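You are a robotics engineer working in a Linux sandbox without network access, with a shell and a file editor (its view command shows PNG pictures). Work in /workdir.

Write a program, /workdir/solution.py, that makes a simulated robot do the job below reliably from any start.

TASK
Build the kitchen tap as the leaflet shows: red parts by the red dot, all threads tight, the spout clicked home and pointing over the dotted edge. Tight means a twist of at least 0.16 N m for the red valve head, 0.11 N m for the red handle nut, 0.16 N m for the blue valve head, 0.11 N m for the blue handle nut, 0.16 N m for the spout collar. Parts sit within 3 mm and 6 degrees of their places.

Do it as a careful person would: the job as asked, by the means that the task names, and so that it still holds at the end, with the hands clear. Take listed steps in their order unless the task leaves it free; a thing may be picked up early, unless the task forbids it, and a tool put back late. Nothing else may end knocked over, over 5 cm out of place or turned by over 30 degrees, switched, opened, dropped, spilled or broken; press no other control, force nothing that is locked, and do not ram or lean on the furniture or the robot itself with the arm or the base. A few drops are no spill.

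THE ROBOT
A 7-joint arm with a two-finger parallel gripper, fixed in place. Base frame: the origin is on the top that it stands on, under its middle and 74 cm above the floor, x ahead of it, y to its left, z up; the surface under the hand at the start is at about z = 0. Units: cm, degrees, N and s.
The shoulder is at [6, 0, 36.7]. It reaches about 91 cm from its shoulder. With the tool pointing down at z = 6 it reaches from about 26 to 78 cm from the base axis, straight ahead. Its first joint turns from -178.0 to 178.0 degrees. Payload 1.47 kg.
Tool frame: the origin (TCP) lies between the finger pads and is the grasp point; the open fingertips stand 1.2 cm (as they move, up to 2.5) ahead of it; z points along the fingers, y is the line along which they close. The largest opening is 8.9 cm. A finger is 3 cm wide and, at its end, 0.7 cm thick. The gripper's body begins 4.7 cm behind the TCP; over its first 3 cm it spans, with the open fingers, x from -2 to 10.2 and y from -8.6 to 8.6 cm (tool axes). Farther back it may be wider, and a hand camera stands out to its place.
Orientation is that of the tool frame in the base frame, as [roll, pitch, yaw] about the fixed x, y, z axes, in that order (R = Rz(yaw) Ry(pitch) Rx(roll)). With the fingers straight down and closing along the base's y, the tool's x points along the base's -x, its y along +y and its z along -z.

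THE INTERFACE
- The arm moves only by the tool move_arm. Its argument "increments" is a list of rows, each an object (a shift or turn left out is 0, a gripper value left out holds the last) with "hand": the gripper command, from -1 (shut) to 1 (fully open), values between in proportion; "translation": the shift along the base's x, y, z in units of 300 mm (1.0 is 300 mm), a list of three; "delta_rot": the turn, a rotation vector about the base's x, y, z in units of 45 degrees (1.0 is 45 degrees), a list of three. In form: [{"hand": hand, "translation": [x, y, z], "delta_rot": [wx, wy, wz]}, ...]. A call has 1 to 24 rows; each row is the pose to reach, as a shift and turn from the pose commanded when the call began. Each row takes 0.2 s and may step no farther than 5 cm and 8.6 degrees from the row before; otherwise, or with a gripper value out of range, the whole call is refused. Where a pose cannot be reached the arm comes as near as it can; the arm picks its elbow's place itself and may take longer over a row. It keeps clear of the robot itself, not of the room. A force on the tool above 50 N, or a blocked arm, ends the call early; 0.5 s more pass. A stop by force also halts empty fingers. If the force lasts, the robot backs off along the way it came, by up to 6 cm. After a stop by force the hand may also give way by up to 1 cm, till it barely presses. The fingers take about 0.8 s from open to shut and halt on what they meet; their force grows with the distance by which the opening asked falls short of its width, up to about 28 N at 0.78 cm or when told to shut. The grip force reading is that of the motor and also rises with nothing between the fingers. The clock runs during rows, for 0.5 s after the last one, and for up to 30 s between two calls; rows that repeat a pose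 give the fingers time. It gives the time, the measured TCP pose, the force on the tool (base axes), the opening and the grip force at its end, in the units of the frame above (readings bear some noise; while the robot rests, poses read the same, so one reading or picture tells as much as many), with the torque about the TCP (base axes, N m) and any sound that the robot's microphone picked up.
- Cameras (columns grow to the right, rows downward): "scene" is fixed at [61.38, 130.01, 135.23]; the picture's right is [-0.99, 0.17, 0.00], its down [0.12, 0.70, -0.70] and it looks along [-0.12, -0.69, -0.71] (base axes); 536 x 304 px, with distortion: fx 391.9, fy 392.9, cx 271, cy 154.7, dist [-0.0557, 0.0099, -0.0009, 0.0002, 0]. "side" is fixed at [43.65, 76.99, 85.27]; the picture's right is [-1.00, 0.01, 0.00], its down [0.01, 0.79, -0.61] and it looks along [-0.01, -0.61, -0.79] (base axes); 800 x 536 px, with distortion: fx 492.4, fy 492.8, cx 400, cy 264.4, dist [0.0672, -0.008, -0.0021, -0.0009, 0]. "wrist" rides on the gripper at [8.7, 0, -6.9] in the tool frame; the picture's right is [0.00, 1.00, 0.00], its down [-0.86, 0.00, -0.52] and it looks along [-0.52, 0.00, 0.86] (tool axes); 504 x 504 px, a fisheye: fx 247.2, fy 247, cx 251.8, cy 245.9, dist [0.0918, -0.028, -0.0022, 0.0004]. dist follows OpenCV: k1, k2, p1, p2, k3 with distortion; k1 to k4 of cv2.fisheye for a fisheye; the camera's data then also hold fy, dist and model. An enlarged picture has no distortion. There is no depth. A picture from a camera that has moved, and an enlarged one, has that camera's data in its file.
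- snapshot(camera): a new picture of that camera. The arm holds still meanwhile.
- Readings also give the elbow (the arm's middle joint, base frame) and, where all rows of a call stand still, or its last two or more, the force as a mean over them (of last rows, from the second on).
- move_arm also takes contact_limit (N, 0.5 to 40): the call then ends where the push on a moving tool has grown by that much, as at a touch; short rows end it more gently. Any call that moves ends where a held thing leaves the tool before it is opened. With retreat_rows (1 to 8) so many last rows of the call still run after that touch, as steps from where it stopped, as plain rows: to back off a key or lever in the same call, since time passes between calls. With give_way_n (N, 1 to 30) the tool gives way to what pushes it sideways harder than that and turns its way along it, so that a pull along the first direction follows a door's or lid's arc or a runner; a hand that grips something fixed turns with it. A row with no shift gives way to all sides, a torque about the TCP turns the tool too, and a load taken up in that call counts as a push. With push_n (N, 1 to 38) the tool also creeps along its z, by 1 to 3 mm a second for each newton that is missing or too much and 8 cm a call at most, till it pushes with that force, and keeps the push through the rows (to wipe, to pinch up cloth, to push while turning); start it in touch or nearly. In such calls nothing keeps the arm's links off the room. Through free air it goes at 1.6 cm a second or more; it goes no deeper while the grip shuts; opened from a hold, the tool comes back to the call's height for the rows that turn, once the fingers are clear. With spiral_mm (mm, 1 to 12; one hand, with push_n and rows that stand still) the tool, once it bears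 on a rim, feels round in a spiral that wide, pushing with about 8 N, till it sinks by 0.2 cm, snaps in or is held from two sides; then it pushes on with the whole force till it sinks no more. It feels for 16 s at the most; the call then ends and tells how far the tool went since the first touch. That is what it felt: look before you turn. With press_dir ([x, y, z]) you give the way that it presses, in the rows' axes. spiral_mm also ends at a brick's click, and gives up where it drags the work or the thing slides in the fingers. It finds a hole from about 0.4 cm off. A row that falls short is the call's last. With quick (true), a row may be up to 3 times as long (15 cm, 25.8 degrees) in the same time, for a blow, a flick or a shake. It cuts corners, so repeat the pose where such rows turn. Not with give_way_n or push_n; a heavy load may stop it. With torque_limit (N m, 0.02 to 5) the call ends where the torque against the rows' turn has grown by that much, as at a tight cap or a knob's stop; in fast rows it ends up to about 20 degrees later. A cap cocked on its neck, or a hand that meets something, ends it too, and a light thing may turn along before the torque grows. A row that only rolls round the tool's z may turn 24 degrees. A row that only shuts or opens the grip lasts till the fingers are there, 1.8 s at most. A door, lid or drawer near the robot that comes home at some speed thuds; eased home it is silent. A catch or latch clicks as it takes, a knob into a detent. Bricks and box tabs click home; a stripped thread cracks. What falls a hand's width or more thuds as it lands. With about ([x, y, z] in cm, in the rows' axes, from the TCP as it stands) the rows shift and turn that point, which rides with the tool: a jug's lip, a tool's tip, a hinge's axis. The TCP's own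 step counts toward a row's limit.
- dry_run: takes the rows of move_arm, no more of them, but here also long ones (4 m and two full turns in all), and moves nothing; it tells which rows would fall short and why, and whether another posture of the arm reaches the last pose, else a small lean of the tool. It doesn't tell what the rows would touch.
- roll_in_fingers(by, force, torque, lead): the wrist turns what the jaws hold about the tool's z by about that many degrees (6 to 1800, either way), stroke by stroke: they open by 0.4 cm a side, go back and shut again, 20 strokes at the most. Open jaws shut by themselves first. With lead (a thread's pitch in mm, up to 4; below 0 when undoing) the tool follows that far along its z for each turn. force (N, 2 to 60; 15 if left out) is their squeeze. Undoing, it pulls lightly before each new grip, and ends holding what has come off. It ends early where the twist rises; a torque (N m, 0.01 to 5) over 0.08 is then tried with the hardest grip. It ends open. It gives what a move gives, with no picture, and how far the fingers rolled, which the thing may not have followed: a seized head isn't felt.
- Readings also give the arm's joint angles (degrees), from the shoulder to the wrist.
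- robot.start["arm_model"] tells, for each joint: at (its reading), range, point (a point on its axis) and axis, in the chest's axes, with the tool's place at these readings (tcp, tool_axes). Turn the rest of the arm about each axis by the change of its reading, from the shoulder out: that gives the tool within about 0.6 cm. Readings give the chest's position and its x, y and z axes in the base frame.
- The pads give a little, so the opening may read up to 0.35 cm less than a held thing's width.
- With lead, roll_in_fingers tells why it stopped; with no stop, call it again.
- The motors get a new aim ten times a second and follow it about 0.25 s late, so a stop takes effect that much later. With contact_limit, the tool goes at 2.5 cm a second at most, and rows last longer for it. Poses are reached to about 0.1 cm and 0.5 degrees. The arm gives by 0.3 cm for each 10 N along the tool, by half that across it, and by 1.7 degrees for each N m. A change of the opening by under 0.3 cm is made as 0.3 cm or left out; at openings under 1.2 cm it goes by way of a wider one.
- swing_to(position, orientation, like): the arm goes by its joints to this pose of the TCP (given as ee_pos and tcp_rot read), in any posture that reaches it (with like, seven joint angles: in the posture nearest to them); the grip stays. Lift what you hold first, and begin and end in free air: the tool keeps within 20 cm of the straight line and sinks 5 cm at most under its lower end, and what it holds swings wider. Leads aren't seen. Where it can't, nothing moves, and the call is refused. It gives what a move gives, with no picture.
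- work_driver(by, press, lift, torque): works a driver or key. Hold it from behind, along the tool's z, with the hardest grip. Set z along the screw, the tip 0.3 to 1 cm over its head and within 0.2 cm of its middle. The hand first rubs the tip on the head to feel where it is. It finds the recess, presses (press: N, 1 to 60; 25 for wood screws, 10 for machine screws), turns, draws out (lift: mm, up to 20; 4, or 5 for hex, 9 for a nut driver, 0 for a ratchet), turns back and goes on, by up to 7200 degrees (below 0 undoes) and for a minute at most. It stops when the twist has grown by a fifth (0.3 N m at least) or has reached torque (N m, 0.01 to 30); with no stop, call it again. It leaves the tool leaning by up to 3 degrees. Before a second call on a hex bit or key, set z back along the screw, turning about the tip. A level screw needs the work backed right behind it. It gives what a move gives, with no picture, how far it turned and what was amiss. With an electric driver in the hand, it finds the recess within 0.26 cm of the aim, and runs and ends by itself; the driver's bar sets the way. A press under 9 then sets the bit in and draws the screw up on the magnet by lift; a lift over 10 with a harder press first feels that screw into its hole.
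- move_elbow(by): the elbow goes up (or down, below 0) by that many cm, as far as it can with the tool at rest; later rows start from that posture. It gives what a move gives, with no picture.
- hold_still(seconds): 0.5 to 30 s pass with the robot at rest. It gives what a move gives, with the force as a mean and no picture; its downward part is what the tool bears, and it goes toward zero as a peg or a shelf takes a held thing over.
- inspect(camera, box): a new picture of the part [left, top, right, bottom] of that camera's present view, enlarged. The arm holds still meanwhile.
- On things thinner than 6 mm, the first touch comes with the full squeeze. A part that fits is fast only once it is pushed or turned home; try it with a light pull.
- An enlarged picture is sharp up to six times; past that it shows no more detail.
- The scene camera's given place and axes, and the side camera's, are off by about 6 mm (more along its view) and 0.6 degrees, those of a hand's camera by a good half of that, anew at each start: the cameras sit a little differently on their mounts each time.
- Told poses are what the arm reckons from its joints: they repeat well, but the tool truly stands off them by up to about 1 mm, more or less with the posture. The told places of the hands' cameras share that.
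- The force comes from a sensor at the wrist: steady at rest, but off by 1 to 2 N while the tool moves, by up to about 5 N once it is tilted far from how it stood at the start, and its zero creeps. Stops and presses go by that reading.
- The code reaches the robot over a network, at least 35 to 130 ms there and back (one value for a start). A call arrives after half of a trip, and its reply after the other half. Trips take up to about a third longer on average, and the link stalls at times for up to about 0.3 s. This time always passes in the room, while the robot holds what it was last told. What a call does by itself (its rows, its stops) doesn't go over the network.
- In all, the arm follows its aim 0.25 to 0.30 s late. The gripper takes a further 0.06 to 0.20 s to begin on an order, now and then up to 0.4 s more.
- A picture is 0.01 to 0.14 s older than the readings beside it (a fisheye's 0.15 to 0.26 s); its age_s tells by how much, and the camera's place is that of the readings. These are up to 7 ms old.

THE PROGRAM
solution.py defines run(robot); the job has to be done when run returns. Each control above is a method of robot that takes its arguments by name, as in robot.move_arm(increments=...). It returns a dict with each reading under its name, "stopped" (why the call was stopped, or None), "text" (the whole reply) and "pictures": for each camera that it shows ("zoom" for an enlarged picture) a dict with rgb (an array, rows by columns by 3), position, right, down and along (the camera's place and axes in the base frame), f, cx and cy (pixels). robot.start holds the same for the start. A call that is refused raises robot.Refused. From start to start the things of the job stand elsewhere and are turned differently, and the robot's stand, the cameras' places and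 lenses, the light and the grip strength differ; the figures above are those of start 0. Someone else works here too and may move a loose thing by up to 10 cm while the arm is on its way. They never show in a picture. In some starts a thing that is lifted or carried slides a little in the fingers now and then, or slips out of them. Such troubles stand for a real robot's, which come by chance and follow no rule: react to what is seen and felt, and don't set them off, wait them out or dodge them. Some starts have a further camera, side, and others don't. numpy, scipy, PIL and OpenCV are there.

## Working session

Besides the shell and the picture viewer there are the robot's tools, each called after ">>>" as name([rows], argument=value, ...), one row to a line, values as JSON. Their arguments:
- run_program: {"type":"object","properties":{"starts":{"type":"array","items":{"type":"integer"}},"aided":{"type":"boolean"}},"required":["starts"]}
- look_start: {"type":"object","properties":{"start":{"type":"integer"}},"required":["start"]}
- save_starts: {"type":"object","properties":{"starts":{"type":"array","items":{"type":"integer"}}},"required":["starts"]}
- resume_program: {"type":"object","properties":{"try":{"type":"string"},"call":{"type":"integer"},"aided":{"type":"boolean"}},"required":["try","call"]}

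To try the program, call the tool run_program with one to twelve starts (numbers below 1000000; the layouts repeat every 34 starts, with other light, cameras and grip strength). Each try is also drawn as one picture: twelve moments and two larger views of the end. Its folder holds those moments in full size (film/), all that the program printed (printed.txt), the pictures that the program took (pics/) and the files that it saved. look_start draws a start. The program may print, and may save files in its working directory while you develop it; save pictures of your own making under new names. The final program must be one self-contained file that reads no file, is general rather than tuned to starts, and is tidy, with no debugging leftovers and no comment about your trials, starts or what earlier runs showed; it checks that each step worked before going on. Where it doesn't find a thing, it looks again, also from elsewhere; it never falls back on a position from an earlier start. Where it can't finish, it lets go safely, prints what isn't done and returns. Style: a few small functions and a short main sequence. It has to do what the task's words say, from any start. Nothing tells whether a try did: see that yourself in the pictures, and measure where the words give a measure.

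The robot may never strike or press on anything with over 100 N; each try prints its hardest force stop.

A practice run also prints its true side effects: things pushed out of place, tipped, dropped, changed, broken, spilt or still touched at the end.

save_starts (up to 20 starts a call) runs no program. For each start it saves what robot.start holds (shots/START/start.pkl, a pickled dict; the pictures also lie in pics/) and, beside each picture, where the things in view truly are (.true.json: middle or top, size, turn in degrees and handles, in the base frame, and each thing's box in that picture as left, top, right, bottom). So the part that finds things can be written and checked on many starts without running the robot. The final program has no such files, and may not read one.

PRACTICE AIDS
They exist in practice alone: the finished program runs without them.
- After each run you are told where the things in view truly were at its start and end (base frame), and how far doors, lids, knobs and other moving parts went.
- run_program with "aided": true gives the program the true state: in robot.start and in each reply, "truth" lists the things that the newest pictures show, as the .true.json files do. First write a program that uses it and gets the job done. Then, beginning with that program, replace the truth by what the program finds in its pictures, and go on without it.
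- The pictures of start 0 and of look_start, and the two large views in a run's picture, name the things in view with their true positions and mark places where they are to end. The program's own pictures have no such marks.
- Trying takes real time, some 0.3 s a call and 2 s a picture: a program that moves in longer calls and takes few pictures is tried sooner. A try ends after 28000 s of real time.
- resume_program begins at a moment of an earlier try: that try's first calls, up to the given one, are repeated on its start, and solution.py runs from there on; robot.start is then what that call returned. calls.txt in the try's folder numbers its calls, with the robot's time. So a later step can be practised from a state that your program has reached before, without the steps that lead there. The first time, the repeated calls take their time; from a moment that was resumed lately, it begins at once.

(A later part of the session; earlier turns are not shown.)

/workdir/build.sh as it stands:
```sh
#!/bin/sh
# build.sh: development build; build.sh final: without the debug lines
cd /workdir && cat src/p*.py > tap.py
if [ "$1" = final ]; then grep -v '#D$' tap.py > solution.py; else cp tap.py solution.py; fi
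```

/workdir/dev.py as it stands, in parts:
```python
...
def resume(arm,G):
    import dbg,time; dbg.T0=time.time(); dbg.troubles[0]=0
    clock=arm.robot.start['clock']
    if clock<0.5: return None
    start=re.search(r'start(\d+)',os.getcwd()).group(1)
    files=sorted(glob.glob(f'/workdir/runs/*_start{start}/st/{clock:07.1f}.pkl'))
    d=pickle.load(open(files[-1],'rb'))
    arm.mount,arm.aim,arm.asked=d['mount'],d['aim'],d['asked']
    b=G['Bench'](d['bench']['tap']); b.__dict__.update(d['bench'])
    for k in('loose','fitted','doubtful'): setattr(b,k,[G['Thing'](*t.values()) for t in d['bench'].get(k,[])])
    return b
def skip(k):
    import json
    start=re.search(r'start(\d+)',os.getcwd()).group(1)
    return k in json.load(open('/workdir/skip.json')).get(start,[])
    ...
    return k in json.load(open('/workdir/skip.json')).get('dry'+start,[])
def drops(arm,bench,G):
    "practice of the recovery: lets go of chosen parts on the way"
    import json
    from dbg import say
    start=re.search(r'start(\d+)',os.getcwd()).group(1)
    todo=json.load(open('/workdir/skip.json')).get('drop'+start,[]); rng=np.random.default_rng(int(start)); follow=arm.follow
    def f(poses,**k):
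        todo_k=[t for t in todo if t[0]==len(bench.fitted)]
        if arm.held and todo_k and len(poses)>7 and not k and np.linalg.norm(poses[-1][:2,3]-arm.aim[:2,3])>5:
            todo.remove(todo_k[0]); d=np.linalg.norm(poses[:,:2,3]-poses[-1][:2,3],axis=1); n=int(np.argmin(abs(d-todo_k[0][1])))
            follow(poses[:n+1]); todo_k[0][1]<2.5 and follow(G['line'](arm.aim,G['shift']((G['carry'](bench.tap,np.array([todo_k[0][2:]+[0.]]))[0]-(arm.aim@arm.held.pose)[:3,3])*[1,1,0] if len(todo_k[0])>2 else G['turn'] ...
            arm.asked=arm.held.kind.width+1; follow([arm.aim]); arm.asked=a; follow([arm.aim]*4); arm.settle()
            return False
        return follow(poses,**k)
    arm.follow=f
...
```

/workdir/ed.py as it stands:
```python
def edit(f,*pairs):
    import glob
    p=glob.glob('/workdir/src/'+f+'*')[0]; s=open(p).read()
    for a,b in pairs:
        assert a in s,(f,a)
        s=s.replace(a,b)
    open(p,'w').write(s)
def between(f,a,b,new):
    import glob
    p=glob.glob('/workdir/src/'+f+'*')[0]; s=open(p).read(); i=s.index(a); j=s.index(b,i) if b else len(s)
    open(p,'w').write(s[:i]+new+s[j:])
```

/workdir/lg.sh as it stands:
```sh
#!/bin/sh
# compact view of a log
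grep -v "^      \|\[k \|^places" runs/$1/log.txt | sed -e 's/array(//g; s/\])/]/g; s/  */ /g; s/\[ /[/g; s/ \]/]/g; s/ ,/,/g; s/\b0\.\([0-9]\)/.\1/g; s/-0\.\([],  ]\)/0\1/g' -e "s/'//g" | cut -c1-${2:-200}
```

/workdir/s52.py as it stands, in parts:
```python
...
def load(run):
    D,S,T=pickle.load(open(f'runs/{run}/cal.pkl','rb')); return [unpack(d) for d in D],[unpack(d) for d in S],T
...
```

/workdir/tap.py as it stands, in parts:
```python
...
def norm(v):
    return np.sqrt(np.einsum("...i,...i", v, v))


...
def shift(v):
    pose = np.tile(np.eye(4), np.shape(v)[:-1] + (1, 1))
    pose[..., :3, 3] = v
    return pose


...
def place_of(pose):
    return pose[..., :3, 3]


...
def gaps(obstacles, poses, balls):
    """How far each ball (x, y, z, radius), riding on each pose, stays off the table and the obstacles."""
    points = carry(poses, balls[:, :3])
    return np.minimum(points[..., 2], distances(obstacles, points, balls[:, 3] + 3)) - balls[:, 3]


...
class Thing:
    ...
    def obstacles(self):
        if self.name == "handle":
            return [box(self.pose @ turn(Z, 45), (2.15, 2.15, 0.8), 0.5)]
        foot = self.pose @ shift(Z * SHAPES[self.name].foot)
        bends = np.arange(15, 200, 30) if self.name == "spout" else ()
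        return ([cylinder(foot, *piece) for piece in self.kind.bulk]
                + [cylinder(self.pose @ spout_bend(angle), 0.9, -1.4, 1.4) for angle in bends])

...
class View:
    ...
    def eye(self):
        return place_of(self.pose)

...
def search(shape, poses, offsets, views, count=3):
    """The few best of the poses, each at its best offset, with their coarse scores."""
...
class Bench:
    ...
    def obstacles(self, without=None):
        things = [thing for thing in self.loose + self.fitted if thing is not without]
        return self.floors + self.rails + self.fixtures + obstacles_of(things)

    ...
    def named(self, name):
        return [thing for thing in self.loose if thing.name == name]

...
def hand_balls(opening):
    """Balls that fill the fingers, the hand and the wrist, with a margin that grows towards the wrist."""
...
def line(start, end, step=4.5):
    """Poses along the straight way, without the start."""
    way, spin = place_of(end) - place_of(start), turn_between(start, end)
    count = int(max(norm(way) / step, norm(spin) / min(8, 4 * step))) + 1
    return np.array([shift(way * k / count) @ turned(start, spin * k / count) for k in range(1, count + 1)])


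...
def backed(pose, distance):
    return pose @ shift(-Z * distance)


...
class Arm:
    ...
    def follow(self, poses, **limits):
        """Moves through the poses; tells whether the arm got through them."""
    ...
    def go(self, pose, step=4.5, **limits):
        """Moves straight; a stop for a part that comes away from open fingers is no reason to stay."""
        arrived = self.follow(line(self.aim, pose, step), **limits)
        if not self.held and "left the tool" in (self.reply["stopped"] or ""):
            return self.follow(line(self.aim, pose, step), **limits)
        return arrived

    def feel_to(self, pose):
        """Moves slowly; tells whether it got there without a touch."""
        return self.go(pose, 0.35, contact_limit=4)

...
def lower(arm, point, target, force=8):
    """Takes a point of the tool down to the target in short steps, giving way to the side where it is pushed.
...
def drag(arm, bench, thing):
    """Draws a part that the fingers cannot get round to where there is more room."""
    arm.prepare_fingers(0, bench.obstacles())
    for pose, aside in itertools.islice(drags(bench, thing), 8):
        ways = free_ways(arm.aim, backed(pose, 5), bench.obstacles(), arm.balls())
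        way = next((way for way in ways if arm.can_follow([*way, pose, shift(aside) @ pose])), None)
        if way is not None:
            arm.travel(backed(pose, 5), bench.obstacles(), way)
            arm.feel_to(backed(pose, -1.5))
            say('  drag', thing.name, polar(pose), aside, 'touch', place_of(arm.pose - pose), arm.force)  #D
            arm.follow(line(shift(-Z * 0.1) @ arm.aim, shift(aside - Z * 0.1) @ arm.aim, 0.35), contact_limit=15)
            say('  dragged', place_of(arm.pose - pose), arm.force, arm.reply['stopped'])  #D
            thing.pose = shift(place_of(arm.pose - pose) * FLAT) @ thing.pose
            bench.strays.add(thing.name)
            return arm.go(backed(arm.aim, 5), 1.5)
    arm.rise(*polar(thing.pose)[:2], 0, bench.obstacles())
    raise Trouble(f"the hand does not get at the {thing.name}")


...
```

View /workdir/runs/031_start92/film.png

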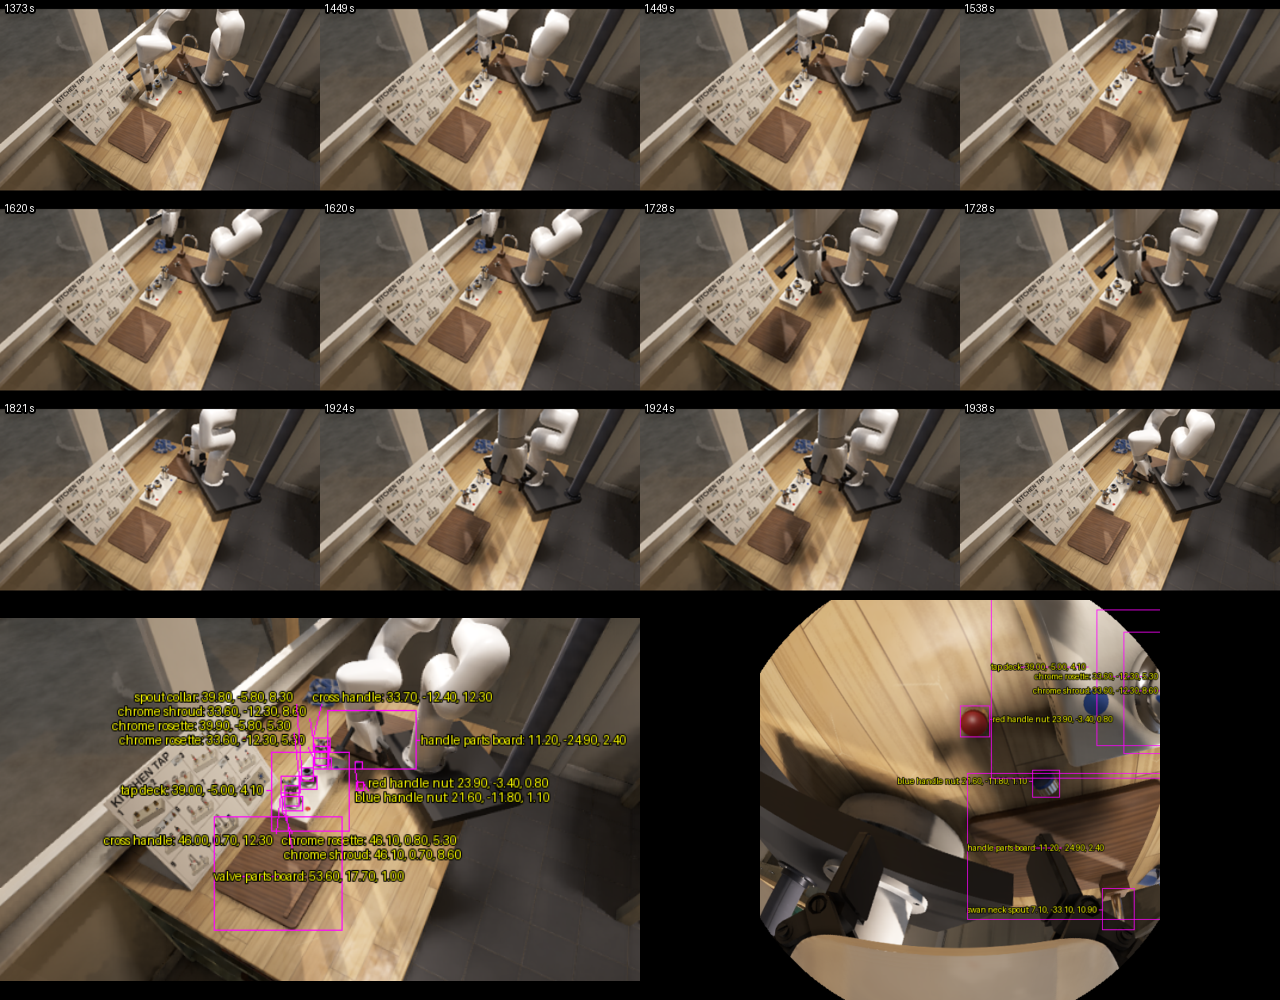

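```bash
cd /workdir && cat > e1.py <<'E'
s=open('dev.py').read()
s=s.replace("    arm.mount,arm.aim,arm.asked=d['mount'],d['aim'],d['asked']\n","""    arm.mount,arm.aim,arm.asked=d['mount'],d['aim'],d['asked']
    m=arm.robot.start['arm_model']; P=np.eye(4); P[:3,:3]=np.array(m['tool_axes']).T; P[:3,3]=np.add(m['tcp'],arm.robot.start['chest position']); arm.first=(P,np.array(m['at']))
""")
s=s.replace("""    drops(arm,bench,G)
""","""    drops(arm,bench,G)
    import json
    start=re.search(r'start(\\d+)',os.getcwd()).group(1); todo=json.load(open('/workdir/skip.json')).get('drag'+start,[])
    for name,d in todo:
        t=bench.named(name)[0]; G['examine'](arm,bench,t); p=t.pose[:3,3].copy()
        G['openness']=lambda b,th,places: 1-np.linalg.norm((places-p)[:,:2]-d,axis=1)/10
        try: G['drag'](arm,bench,t); G['examine'](arm,bench,t); print(name,'wanted',d,'moved',t.pose[:3,3]-p,t in bench.loose)
        except G['Trouble'] as e: print(e)
    if todo: return
""")
open('dev.py','w').write(s)
E
./py e1.py; echo '{"drag92":[["red nut",[-1,6]],["handle",[3,-3]]]}' > skip.json; echo "400 14" > limit.txt
```

```text
(no output)
```

>>> resume_program(try="029_start92", call=997)

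```text
start 92: the program ran to its end; ended at 1440 s after 50 calls; force stops 0; side effects: none; picture: runs/032_start92/film.png
truly, at the start (base frame, cm): chrome rosette middle [48.0, 35.7, 0.6], turned 64.0 degrees; fibre gasket middle [52.5, 28.4, 2.2], turned -135.0 degrees; chrome rosette middle [64.3, 14.0, 1.8], turned 130.0 degrees; fibre gasket middle [47.2, 23.1, 2.2], turned -135.0 degrees; chrome rosette middle [26.6, 8.8, 0.6], turned 173.0 degrees; fibre gasket middle [41.9, 17.8, 2.2], turned -135.0 degrees; valve plunger middle [55.6, 16.7, 3.1], turned 76.0 degrees; chrome shroud middle [29.4, -29.1, 2.8], turned -99.0 degrees; cross handle middle [16.8, -18.5, 2.0], turned -135.0 degrees; valve plunger middle [53.9, 21.8, 3.1], turned -44.0 degrees; chrome shroud middle [16.6, -34.9, 4.0], turned 169.0 degrees; cross handle middle [10.5, -24.9, 2.0], turned -135.0 degrees; red valve head middle [62.6, 32.8, 1.3], turned 122.0 degrees; red handle nut middle [23.9, -3.4, 0.8], turned 28.0 degrees; blue valve head middle [46.9, 15.2, 2.3], turned 151.0 degrees; blue handle nut middle [6.4, -18.0, 2.0], turned -135.0 degrees
truly, at the end (base frame, cm): chrome rosette middle [43.3, -2.2, 5.3], turned 63.0 degrees; fibre gasket middle [37.0, -8.7, 7.2], turned 164.0 degrees; chrome rosette middle [30.5, -15.0, 5.3], turned 85.0 degrees; chrome rosette middle [37.0, -8.6, 5.3], turned 128.0 degrees; chrome shroud middle [30.5, -15.0, 8.6], turned -84.0 degrees; cross handle middle [18.3, -19.9, 2.0], turned -135.0 degrees; chrome shroud middle [43.3, -2.3, 8.6], turned -74.0 degrees; cross handle middle [10.5, -24.9, 2.0], turned -135.0 degrees; red valve head middle [43.3, -2.3, 10.7], turned -179.0 degrees; red handle nut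 middle [14.3, -3.7, 0.8], turned 39.0 degrees; blue valve head middle [30.5, -15.0, 10.7], turned 155.0 degrees; blue handle nut middle [6.4, -18.0, 2.0], turned -135.0 degrees; spout collar middle [36.9, -8.6, 8.3], turned 156.0 degrees; swan neck spout middle [7.1, -33.1, 10.9], turned -135.0 degrees; tap deck middle [36.1, -7.8, 4.1], turned -135.0 degrees; handle parts board middle [11.2, -24.9, 2.4], turned -135.0 degrees
red nut wanted [-1, 6] moved [-2.18  6.78  0.  ] False
handle wanted [3, -3] moved [ 1.41 -1.39 -0.01] True
```

```bash
cd /workdir; ./lg.sh 032_start92 230
```

```text
 examined red nut [-5.5 12.76 .76] [(red nut, .44, 10, .14), (red nut, .44, 23, .21)]
 bedded 23.5 [.1 -.03 .02] .44 .55
 drag red nut [17.4 -8.16 4.3 -1.7 11.88 -31.84] [-1.81 6.76 0.] touch [-.32 .01 -1.45] [-1.1 .4 .8]
 dragged [-2.18 6.78 -1.57] [-.9 .2 .8] None
 examined red nut [-2.33 19.17 .87] []
 examined handle [-21.21 7.07 1.96] [(handle, .54, 3, .04), (handle, .57, 2, .04), (red nut, .22, 171, .29), (red nut, .22, 171, .29)]
 bedded 2.88 [.01 .04 0.] .57 .56
 drag handle [20.44 -59.8 5.48 .04 12. -.2] [2.83 -2.83 0.] touch [0 .04 .01] [-1.4 .7 1.1]
 dragged [2.77 -2.88 -.12] [-1.2 .5 1.] None
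 examined handle [-21.26 3.13 1.98] [(handle, .44, 0, 2.02), (handle, .44, 0, 2.02), (red nut, .04, 157, 2.31), (red nut, .11, 151, 1.06)]
 bedded .46 [0. 0. 0.] .44 .43
```

```bash
cd /workdir && cat > e1.py <<'E'
from ed import *
edit('p8',("""            say('  drag', thing.name""","""            lower(arm, np.zeros(3), place_of(arm.pose) - Z * 0.3)
            say('  drag', thing.name"""),
("arm.follow(line(shift(-Z * 0.1) @ arm.aim, shift(aside - Z * 0.1) @ arm.aim, 0.35), contact_limit=15)","arm.go(shift(aside) @ arm.aim, 0.35, contact_limit=15)"))
E
./py e1.py; ./build.sh; echo '{"drag92":[["handle",[3,-3]],["red nut",[-1,6]],["blue nut",[3,-3]]]}' > skip.json
```

```text
(no output)
```

>>> resume_program(try="029_start92", call=997)

```text
start 92: the program ran to its end; ended at 1494 s after 85 calls; force stops 0; side effects: none; picture: runs/033_start92/film.png
truly, at the start (base frame, cm): chrome rosette middle [48.0, 35.7, 0.6], turned 64.0 degrees; fibre gasket middle [52.5, 28.4, 2.2], turned -135.0 degrees; chrome rosette middle [64.3, 14.0, 1.8], turned 130.0 degrees; fibre gasket middle [47.2, 23.1, 2.2], turned -135.0 degrees; chrome rosette middle [26.6, 8.8, 0.6], turned 173.0 degrees; fibre gasket middle [41.9, 17.8, 2.2], turned -135.0 degrees; valve plunger middle [55.6, 16.7, 3.1], turned 76.0 degrees; chrome shroud middle [29.4, -29.1, 2.8], turned -99.0 degrees; cross handle middle [16.8, -18.5, 2.0], turned -135.0 degrees; valve plunger middle [53.9, 21.8, 3.1], turned -44.0 degrees; chrome shroud middle [16.6, -34.9, 4.0], turned 169.0 degrees; cross handle middle [10.5, -24.9, 2.0], turned -135.0 degrees; red valve head middle [62.6, 32.8, 1.3], turned 122.0 degrees; red handle nut middle [23.9, -3.4, 0.8], turned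 28.0 degrees; blue valve head middle [46.9, 15.2, 2.3], turned 151.0 degrees; blue handle nut middle [6.4, -18.0, 2.0], turned -135.0 degrees
truly, at the end (base frame, cm): chrome rosette middle [43.3, -2.2, 5.3], turned 63.0 degrees; fibre gasket middle [37.0, -8.7, 7.2], turned 164.0 degrees; chrome rosette middle [30.5, -15.0, 5.3], turned 85.0 degrees; chrome rosette middle [37.0, -8.6, 5.3], turned 128.0 degrees; chrome shroud middle [30.5, -15.0, 8.6], turned -84.0 degrees; cross handle middle [18.0, -29.3, 2.0], turned -135.0 degrees; chrome shroud middle [43.3, -2.3, 8.6], turned -74.0 degrees; cross handle middle [11.5, -25.8, 2.0], turned -138.0 degrees; red valve head middle [43.3, -2.3, 10.7], turned -179.0 degrees; red handle nut middle [23.3, -0.4, 0.8], turned 28.0 degrees; blue valve head middle [30.5, -15.0, 10.7], turned 155.0 degrees; blue handle nut middle [11.3, -20.8, 2.0], turned -138.0 degrees; spout collar middle [36.9, -8.6, 8.3], turned 156.0 degrees; swan neck spout middle [7.8, -33.9, 10.9], turned -139.0 degrees; handle parts board middle [12.3, -25.9, 2.4], turned -138.0 degrees; tap deck middle [36.1, -7.8, 4.1], turned -135.0 degrees
handle wanted [3, -3] moved [ 1.4  -1.31  0.  ] False
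red nut wanted [-1, 6] moved [-0.64  2.94  0.04] True
blue nut wanted [3, -3] moved [ 3.44 -2.04  0.04] True
```

```bash
cd /workdir; ./lg.sh 033_start92 230
```

```text
 examined handle [-21.21 7.07 1.96] [(handle, .54, 3, .03), (handle, .56, 2, .04), (blue nut, .09, 168, .26), (red nut, .09, 168, .26)]
 bedded 2.89 [.01 .04 -.01] .56 .54
 drag handle [20.44 -59.78 5.48 .05 12. -.22] [2.83 -2.83 0.] touch [-.24 .3 -1.57] [-2.5 1.6 9.1]
 dragged [1.4 -1.31 -1.58] [.2 -.3 3.9] stopped in row 9: the force on the tool changed by as much as was asked; the commanded pose now lies on the rows line, as far along as the tool got
 examined handle [-21.11 5.21 1.98] []
 examined red nut [-5.5 12.76 .76] [(red nut, .44, 1, .13), (red nut, .4, 23, .2)]
 bedded 1.95 [.01 .01 -.02] .44 .43
 drag red nut [17.4 -8.09 4.24 -1.69 11.88 -31.91] [-1.81 6.76 0.] touch [0 -.03 -.02] [-2.3 .6 8.9]
 dragged [-.84 3.17 -.03] [-1.9 .1 6.4] stopped in row 12: the force on the tool changed by as much as was asked; the commanded pose now lies on the rows line, as far along as the tool got
 examined red nut [-3.91 15.69 .82] [(red nut, .53, 0, .31), (red nut, .53, 0, .31)]
 bedded .82 [0 0. -.01] .53 .53
 examined blue nut [-28.15 14.77 2.14] [(blue nut, .38, 9, 1.57), (blue nut, .3, 25, 1.45)]
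 bedded 9.83 [0. .05 -.04] .38 .39
 drag blue nut [17.86 -84.84 5.53 -1.01 11.96 4.84] [3.46 -2. 0.] touch [-.01 -.1 -.09] [-.6 2.3 9.3]
 dragged [3.48 -2.12 -.07] [-3.5 1.6 8.2] None
 examined blue nut [-26.76 9.33 2.03] [(blue nut, .47, 0, .11), (blue nut, .47, 0, .11)]
 bedded .97 [0. 0 -.02] .47 .45
```

```bash
cd /workdir && cat > e1.py <<'E'
from ed import *
edit('p8',("""            arm.feel_to(backed(pose, -1.5))
            lower(arm, np.zeros(3), place_of(arm.pose) - Z * 0.3)
""","""            arm.feel_to(pose)
            room = gaps(bench.obstacles(thing), pose, hand_balls(0)).min()
            lower(arm, np.zeros(3), place_of(pose) - Z * np.clip(room - 0.12, 0, 1))
"""))
E
./py e1.py; ./build.sh; cat src/p3*; grep -v '#D$' tap.py | awk 'length>120{print NR": "length}' | wc -l;  grep -v '#D$' tap.py | wc
```

```text
# ---------------------------------------------------------------- seeing

BINS = 8
FAINT = 0.04


class View:
    """An enlarged wrist picture, with what the matching needs of it."""

    def __init__(self, picture, distance, mount, hand=()):
        self.told = shift(picture["position"])
        self.told[:3, :3] = np.array([picture["right"], picture["down"], picture["along"]]).T
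        self.pose, self.rgb = self.told @ mount, picture["rgb"]
        self.f, self.centre = picture["f"], np.array([picture["cx"], picture["cy"]])
        self.pixel, self.clear = distance / self.f, np.ones(self.rgb.shape[:2], np.uint8)
        for *centre, radius in hand:
            ring = carry(aligned(shift(centre), self.eye - centre) @ turn(Z, np.arange(0, 360, 30)), X[None] * radius)[:, 0]
            if local(self.pose, ring)[:, 2].min() > 1:
                cv2.fillConvexPoly(self.clear, np.int32(self.project(ring)), 0)

    @property
    def eye(self):
        return place_of(self.pose)

    def project(self, points):
        seen = local(self.pose, points)
        return seen[..., :2] / np.maximum(seen[..., 2:], 1e-3) * self.f + self.centre

    def shows(self, points, margin=2):
        """Which of the points lie in the picture, and not behind the hand."""
        pixels = self.project(points)
        inside = np.clip(pixels, margin, np.array(self.rgb.shape[1::-1]) - 1 - margin)
        return (inside == pixels).all(-1) & (self.clear[inside[..., 1].astype(int), inside[..., 0].astype(int)] > 0)

    def logs(self, zoom=1.0):
        small = cv2.resize(self.rgb, None, fx=zoom, fy=zoom, interpolation=cv2.INTER_AREA)
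        return np.log(blur(np.float32(small), 0.7 if self.pixel / zoom > 0.04 else 1.2) + 8)

    @functools.lru_cache(maxsize=10)
    def packed_logs(self):
        return np.int16(self.logs() * 4096)

    def sample(self, points):
        pixels = np.float32(self.project(points))
        return cv2.remap(self.packed_logs(), pixels, None, cv2.INTER_LINEAR, borderMode=cv2.BORDER_REPLICATE) / 4096

    @functools.lru_cache(maxsize=18)
    def coarse(self):
        """The zoom of a coarse copy, and its maps: edges by direction, then the colours."""
        zoom = min(1.0, self.pixel / 0.07)
        logs = self.logs(zoom)
        down, right = np.gradient(logs, axis=(0, 1))
        slopes = [norm(right * np.cos(a) + down * np.sin(a)) for a in np.arange(BINS) * np.float32(np.pi / BINS)]
        maps = [saturate(slopes[k] - slopes[k - BINS // 2]) for k in range(BINS)]
        maps = [blur(cv2.dilate(m, np.ones((2, 2)), anchor=(0, 0)) + cv2.dilate(m, np.ones((2, 2))), 0.7) / 2
                for m in maps] + colours(logs)
        return zoom, np.array([np.uint8(m * 255) for m in maps])


def blur(image, width):
    return cv2.GaussianBlur(image, (0, 0), width)


def saturate(slope):
    slope = np.maximum(slope, 0)
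    return slope / (slope + FAINT)


def colours(logs):
    """How much each pixel is brass (which may glare), red, blue or none of them."""
    warm, yellow = logs[..., 0] - logs[..., 1], logs[..., 1] - logs[..., 2]
    brass, red, blue, glare = (np.clip(share, 0, 1) for share in (
        (yellow - 0.5 * warm - 0.33) / 0.2, (warm - 0.8 * yellow - 0.17) / 0.15, (-warm - yellow - 0.25) / 0.3,
        (logs[..., 1] - 5.3) / 0.15))
    return [np.maximum(brass, 0.8 * glare), red, blue, 1 - np.maximum(np.maximum(brass / 2, red), blue)]


def edges_in(view, shape, pose, span):
    """For the shape's outline at this pose: how far off the picture's edges lie, and how clear they are."""
    points, across, weights = shape.outline(local(pose, view.eye))
    points, across = carry(pose, points), across @ pose[:3, :3].T
    shown = view.shows(points, 4)
    points, across, weights = points[shown], across[shown], weights[shown]
    if len(points) == 0:
        return points, across, weights, weights, weights
    count = int(span / view.pixel) + 2
    steps = np.arange(-count, count + 1) * view.pixel
    lines = points[:, None] + across[:, None] * steps[:, None]
    along = np.cross(across, unit(view.eye - points))[:, None] * view.pixel
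    before, after = view.sample(lines - along), view.sample(lines + along)
    slope = norm(np.gradient(before + after, axis=1)) / 2
    clear = saturate(slope - norm(after - before) / 2)
    peak = (slope >= np.roll(slope, 1, 1)) & (slope >= np.roll(slope, -1, 1))
    best = (peak * clear * np.exp(-(steps / (span + view.pixel)) ** 2))[:, 1:-1].argmax(1) + 1
    rows = np.arange(len(best))
    low, top, high = slope[rows, best - 1], slope[rows, best], slope[rows, best + 1]
    offsets = steps[best] + view.pixel * np.clip((high - low) / (2 * (2 * top - low - high) + 1e-9), -1, 1)
    return points, across, weights, offsets, clear[rows, best] * peak[rows, best]


def fit(shape, pose, views, spans=(0.2, 0.12, 0.08, 0.05), slack=(2, 2, 2, 30, 30, 30), calibrate=False):
    """Moves the pose, by about its slack at most, till the outline lies on the pictures' edges.

    Gives the pose and how well it fits, from 0 to 1. To calibrate, the camera's mount is moved as well.
    """
    slack = np.array([*slack, *np.array([0.3, 0.3, 0.3, 0.4, 0.4, 0.4]) * (1 if calibrate else 1e-6)])
    stiffness, moved = np.diag((0.02 / slack) ** 2), np.zeros(12)
    for span in spans:
        rows = []
        for view in views:
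            points, across, weights, offsets, clear = edges_in(view, shape, pose, span)
            swing, sway = (np.radians(np.cross(points - c, across)) for c in (place_of(pose), view.eye))
            axes, noise = view.pose[:3, :3], np.hypot(span / 3, view.pixel / 2)
            rows.append(np.column_stack([across, swing, -across @ axes, -sway @ axes, offsets,
                                         weights * clear * (0.02 / noise) ** 2 * 10, np.full(len(clear), noise)]))
        rows = np.vstack(rows)
        effect, (offsets, weights, noise), step = rows[:, :12], rows[:, 12:].T, np.zeros(12)
        for _ in range(5):
            trust = effect.T * weights / (1 + ((offsets - effect @ step) / noise) ** 2)
            step = np.linalg.solve(trust @ effect + stiffness, trust @ offsets - stiffness @ moved)
        pose, moved = shift(step[:3]) @ turned(pose, step[3:6]), moved + step
        for view in views if calibrate else ():
            view.pose = view.pose @ shift(step[6:9]) @ turn(step[9:])
    return pose, mean_of_best([agreement(view, shape, pose) for view in views])


def agreement(view, shape, pose):
    """How well one picture bears out the shape at this pose: its edges in all directions, and its colours."""
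    _, across, weights, offsets, clear = edges_in(view, shape, pose, 0.03)
    if weights.sum() < 1:
        return np.nan
    matched = weights * clear * np.exp(-(offsets / np.hypot(0.05, view.pixel)) ** 2)
    across = unit(across @ view.pose[:3, :2])
    wanted = (across.T * weights) @ across + np.eye(2) * weights.sum() / 100
    edges = np.linalg.eigvals(np.linalg.solve(wanted, (across.T * matched) @ across)).real.min()
    spots, colour = shape.visible_spots(local(pose, view.eye))
    shown = view.shows(carry(pose, spots))
    if not shown.any():
        return edges
    shares = np.array(colours(view.sample(carry(pose, spots[shown])[None])[0]))
    return edges * (0.3 + 0.7 * min(shares[c, colour[shown] == c].mean() for c in set(colour[shown])))


def mean_of_best(scores):
    """The mean over the better views: in some of them something may be in the way."""
    scores = sorted((score for score in scores if not np.isnan(score)), reverse=True)
    return float(np.mean(scores[:np.clip(len(scores) - 1, 2, 3)])) if scores else 0.0


@functools.lru_cache(maxsize=4000)
def template(shape, polar, azimuth):
    """Twice twenty points of the outline, for two directions, and twelve coloured spots, as seen from this direction."""
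    eye = axis_of(turn(Z, azimuth) @ turn(Y, max(polar, 2))) * 40
    points, across, weights = shape.outline(eye)
    sideways = (across @ turn(Z, azimuth)[:3, 1]) ** 2
    chosen = np.hstack([np.searchsorted(np.cumsum(share), (np.arange(20) + 0.5) / 20 * share.sum())
                        for share in (weights * (0.02 + sideways), weights * (1.02 - sideways))])
    spots, colour = shape.visible_spots(eye)
    if len(spots) == 0:
        spots, colour = np.zeros((1, 3)), np.array([PLAIN])
    picked = np.linspace(0, len(spots) - 1, 12).round().astype(int)
    return np.vstack([points[chosen], spots[picked]]), across[chosen], colour[picked]


def coarse_scores(view, shape, poses, offsets):
    """How well each pose, shifted by each offset, lies on the picture's edges and colours."""
    toward = unit(np.einsum("nij,ni->nj", poses[:, :3, :3], view.eye - place_of(poses)))
    azimuth = heading(toward)
    if shape.round_about_z:
        poses, azimuth = poses @ turn(Z, azimuth), azimuth * 0
    keys = zip(np.round(angle_between(toward, Z) / 4) * 4, np.round(azimuth / 15) * 15)
    points, across, colour = (np.array(column) for column in zip(*(template(shape, *key) for key in keys)))
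    points = carry(poses, points)
    pixels = view.project(points)
    across = view.project(points[:, :40] + 0.01 * across @ np.swapaxes(poses[:, :3, :3], 1, 2)) - pixels[:, :40]
    layer = np.hstack([np.round(heading(across) / 180 * BINS).astype(int) % BINS, BINS + colour])
    zoom, maps = view.coarse()
    middle = points.mean((0, 1))
    strides = [1, maps.shape[2]]
    slides = np.int32(np.round((view.project(middle + offsets) - view.project(middle)) * zoom) @ strides)
    cells = np.clip(np.round((pixels + 0.5) * zoom - 0.5), 0, np.array(maps.shape[:0:-1]) - 1) @ strides
    values = maps.take(np.int32(layer * maps[0].size + cells)[..., None] + slides, mode="clip")
    upright, level, tint = (part.sum(1, np.uint16) / (255 * part.shape[1]) for part in np.split(values, [20, 40], 1))
    return np.minimum(upright, level) * (0.3 + 0.7 * tint)


def search(shape, poses, offsets, views, count=3):
    """The few best of the poses, each at its best offset, with their coarse scores."""
    found = []
    for portion in np.array_split(poses, len(poses) * len(offsets) // 40000 + 1):
        scores = np.sort([coarse_scores(view, shape, portion, offsets) for view in views], 0)
        scores = scores[int(len(views) > 2):].mean(0)
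        found += zip(shift(offsets[scores.argmax(1)]) @ portion, scores.max(1))
    return sorted(found, key=lambda result: -result[1])[:count]
26
   2327   14615  114475
```

```bash
cd /workdir && grep -h "spout in hand\|spout points\|pulled" runs/029*/log.txt | cut -c1-120; grep -v '#D$' tap.py | awk 'length>120{print NR": "$0}'
```

```text
  spout in hand [-0.03 -0.    0.02] 0.81
  pulled 0.01 [ 2.2 -5.1 -6.6]
  spout points -0.9 [-0.06 -0.06  0.02] 0.3 0.39
  spout in hand [0.   0.05 0.  ] 0.78
  pulled 0.0 [  5.    1.3 -10.2]
  spout points -0.14 [-0.05 -0.    0.04] 0.22 0.45
  spout in hand [ 0.03 -0.   -0.02] 0.82
  pulled 0.0 [  6.1   0.3 -10.6]
  spout points -0.19 [-0.03  0.01 -0.01] 0.33 0.43
  spout in hand [-0.05  0.09  0.03] 0.76
  pulled 0.0 [ 3.9 -1.9 -5.5]
  spout points 0.28 [0.   0.01 0.07] 0.25 0.43
  spout in hand [ 0.08 -0.14 -0.05] 0.84
  pulled -0.01 [ 3.3 -0.5 -5.3]
  spout points -0.77 [ 0.04 -0.05 -0.02] 0.09 0.34
  spout in hand [ 0.05 -0.   -0.03] 0.8
  pulled -0.06 [ 2.7 -4.6 -8.6]
  spout points 0.1 [0.09 0.06 0.01] 0.37 0.43
245:          (0.94, 3.6), (0.6, 3.6), (0.6, 4.1), (0.45, 4.1), (0.45, 5.7), (0.29, 5.7), (0.29, 6.52), (0.2, 6.6), (0, 6.6)],
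401:     "plunger": Kind([(0.86, 0, 0.86), (0.3, 0.86, 3.8)], (0, 97), 0.6, [(3.4, 0.7), (2.6, 0.7)], MOUTH, 7, 5.9, (0, 3.8)),
484:             ring = carry(aligned(shift(centre), self.eye - centre) @ turn(Z, np.arange(0, 360, 30)), X[None] * radius)[:, 0]
619:     """Twice twenty points of the outline, for two directions, and twelve coloured spots, as seen from this direction."""
892:                  for guess, _ in search(shape, shift(np.outer(sunk, Z)) @ poses, disc(0.3 + 1.3 * share, 0.15), views, 5)]
904:         lower, between, upper, over = (view.sample(carry(poses, arc + Z * (LOWER_SEAL + 0.3 * k))).mean(-1) for k in range(4))
905:         scores.append(np.minimum(saturate(np.minimum(between, over) - upper).mean(-1), saturate(between - lower).mean(-1)))
981:             found = search(SHAPES[name], self.restings(name, place), disc(reach, 0.16), views, 40 if name in self.strays else 2)
1066:             if wanted[guess.name] > 0 and evidence(guess) > 0.1 and not any(self.clash(guess, other) for other in chosen):
1209:         lack = (margin - gaps(obstacles, np.concatenate([way, between]), balls)).max() + (low & aside[0] & aside[1]).any()
1247:             rows.append({"hand": float(np.clip(2 * self.asked / WIDEST - 1, -1, 1)), "delta_rot": (before / 45).tolist(),
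1311:             if not any(self.swing([np.hstack([posture[:4], self.joints[4:]]), posture], obstacles) for posture in drawn_in):
1335:             way = next((way for way in ways if (gaps(obstacles, way, self.balls()) > margin).all() and self.can_follow(way)), None)
1363:                                               orientation=Rotation.from_matrix(pose[:3, :3]).as_euler("xyz", True).tolist()))
1683:     others, everything = ([obstacle for obstacle in obstacles if distances([obstacle], place_of(thing.pose)[None], 45) < 45]
1685:     for obstacles, distance, play in ((others, 0, 0), (everything, 0, PLAY), (everything, 2, PLAY), (everything, 5, PLAY)):
1707:     room = distances(bench.rails + bench.fixtures + obstacles_of(t for t in bench.loose + bench.fitted if t is not thing),
1709:     hands = shift(spots + Z * (max(height - depth, 0.1) + fingertip(kind.width)))[:, None] @ turn(Z, np.arange(0, 360, 30)) @ DOWN
1711:     costs = 3 * effort(hands) + sum(crowding(bench.obstacles(thing), backed(hands, back), kind.width + PLAY) for back in (0, 5))
1731:     again = np.min([effort(pose) + crowding(bench.obstacles(thing), backed(pose, 1.5), 2 * radius + PLAY) for pose in again], 0)
1733:     ways = [(toppling * k / 4, 0, k * k) for k in range(4)] + [(90, 0, laying), (90, 0.6, laying + 3), (105, 0.3, laying + 3)]
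1735:     return (np.vstack([frames @ shift(Z * (rise_of(thing.name, tilt) + drop)) @ turn(Y, -tilt) for tilt, drop, _ in ways]),
1853:     return 1 + any(arm.can_follow([*there, start, *way, put]) for way in free_ways(start, end, bench.obstacles(thing), balls))
1926:     if not (arm.is_holding() and 0.7 * kind.width - 0.2 < arm.opening < kind.width + 0.4 + 0.3 * (thing.name == "spout")):
1965:     slid, slid_score = max(((guess, fits - max(norm(place_of(guess - held.pose)) - 0.8, 0) / 10) for guess, fits in found),
2229:     """Has a close look at the nearest other part, and moves it away if that did not help before; else drags this one."""
```

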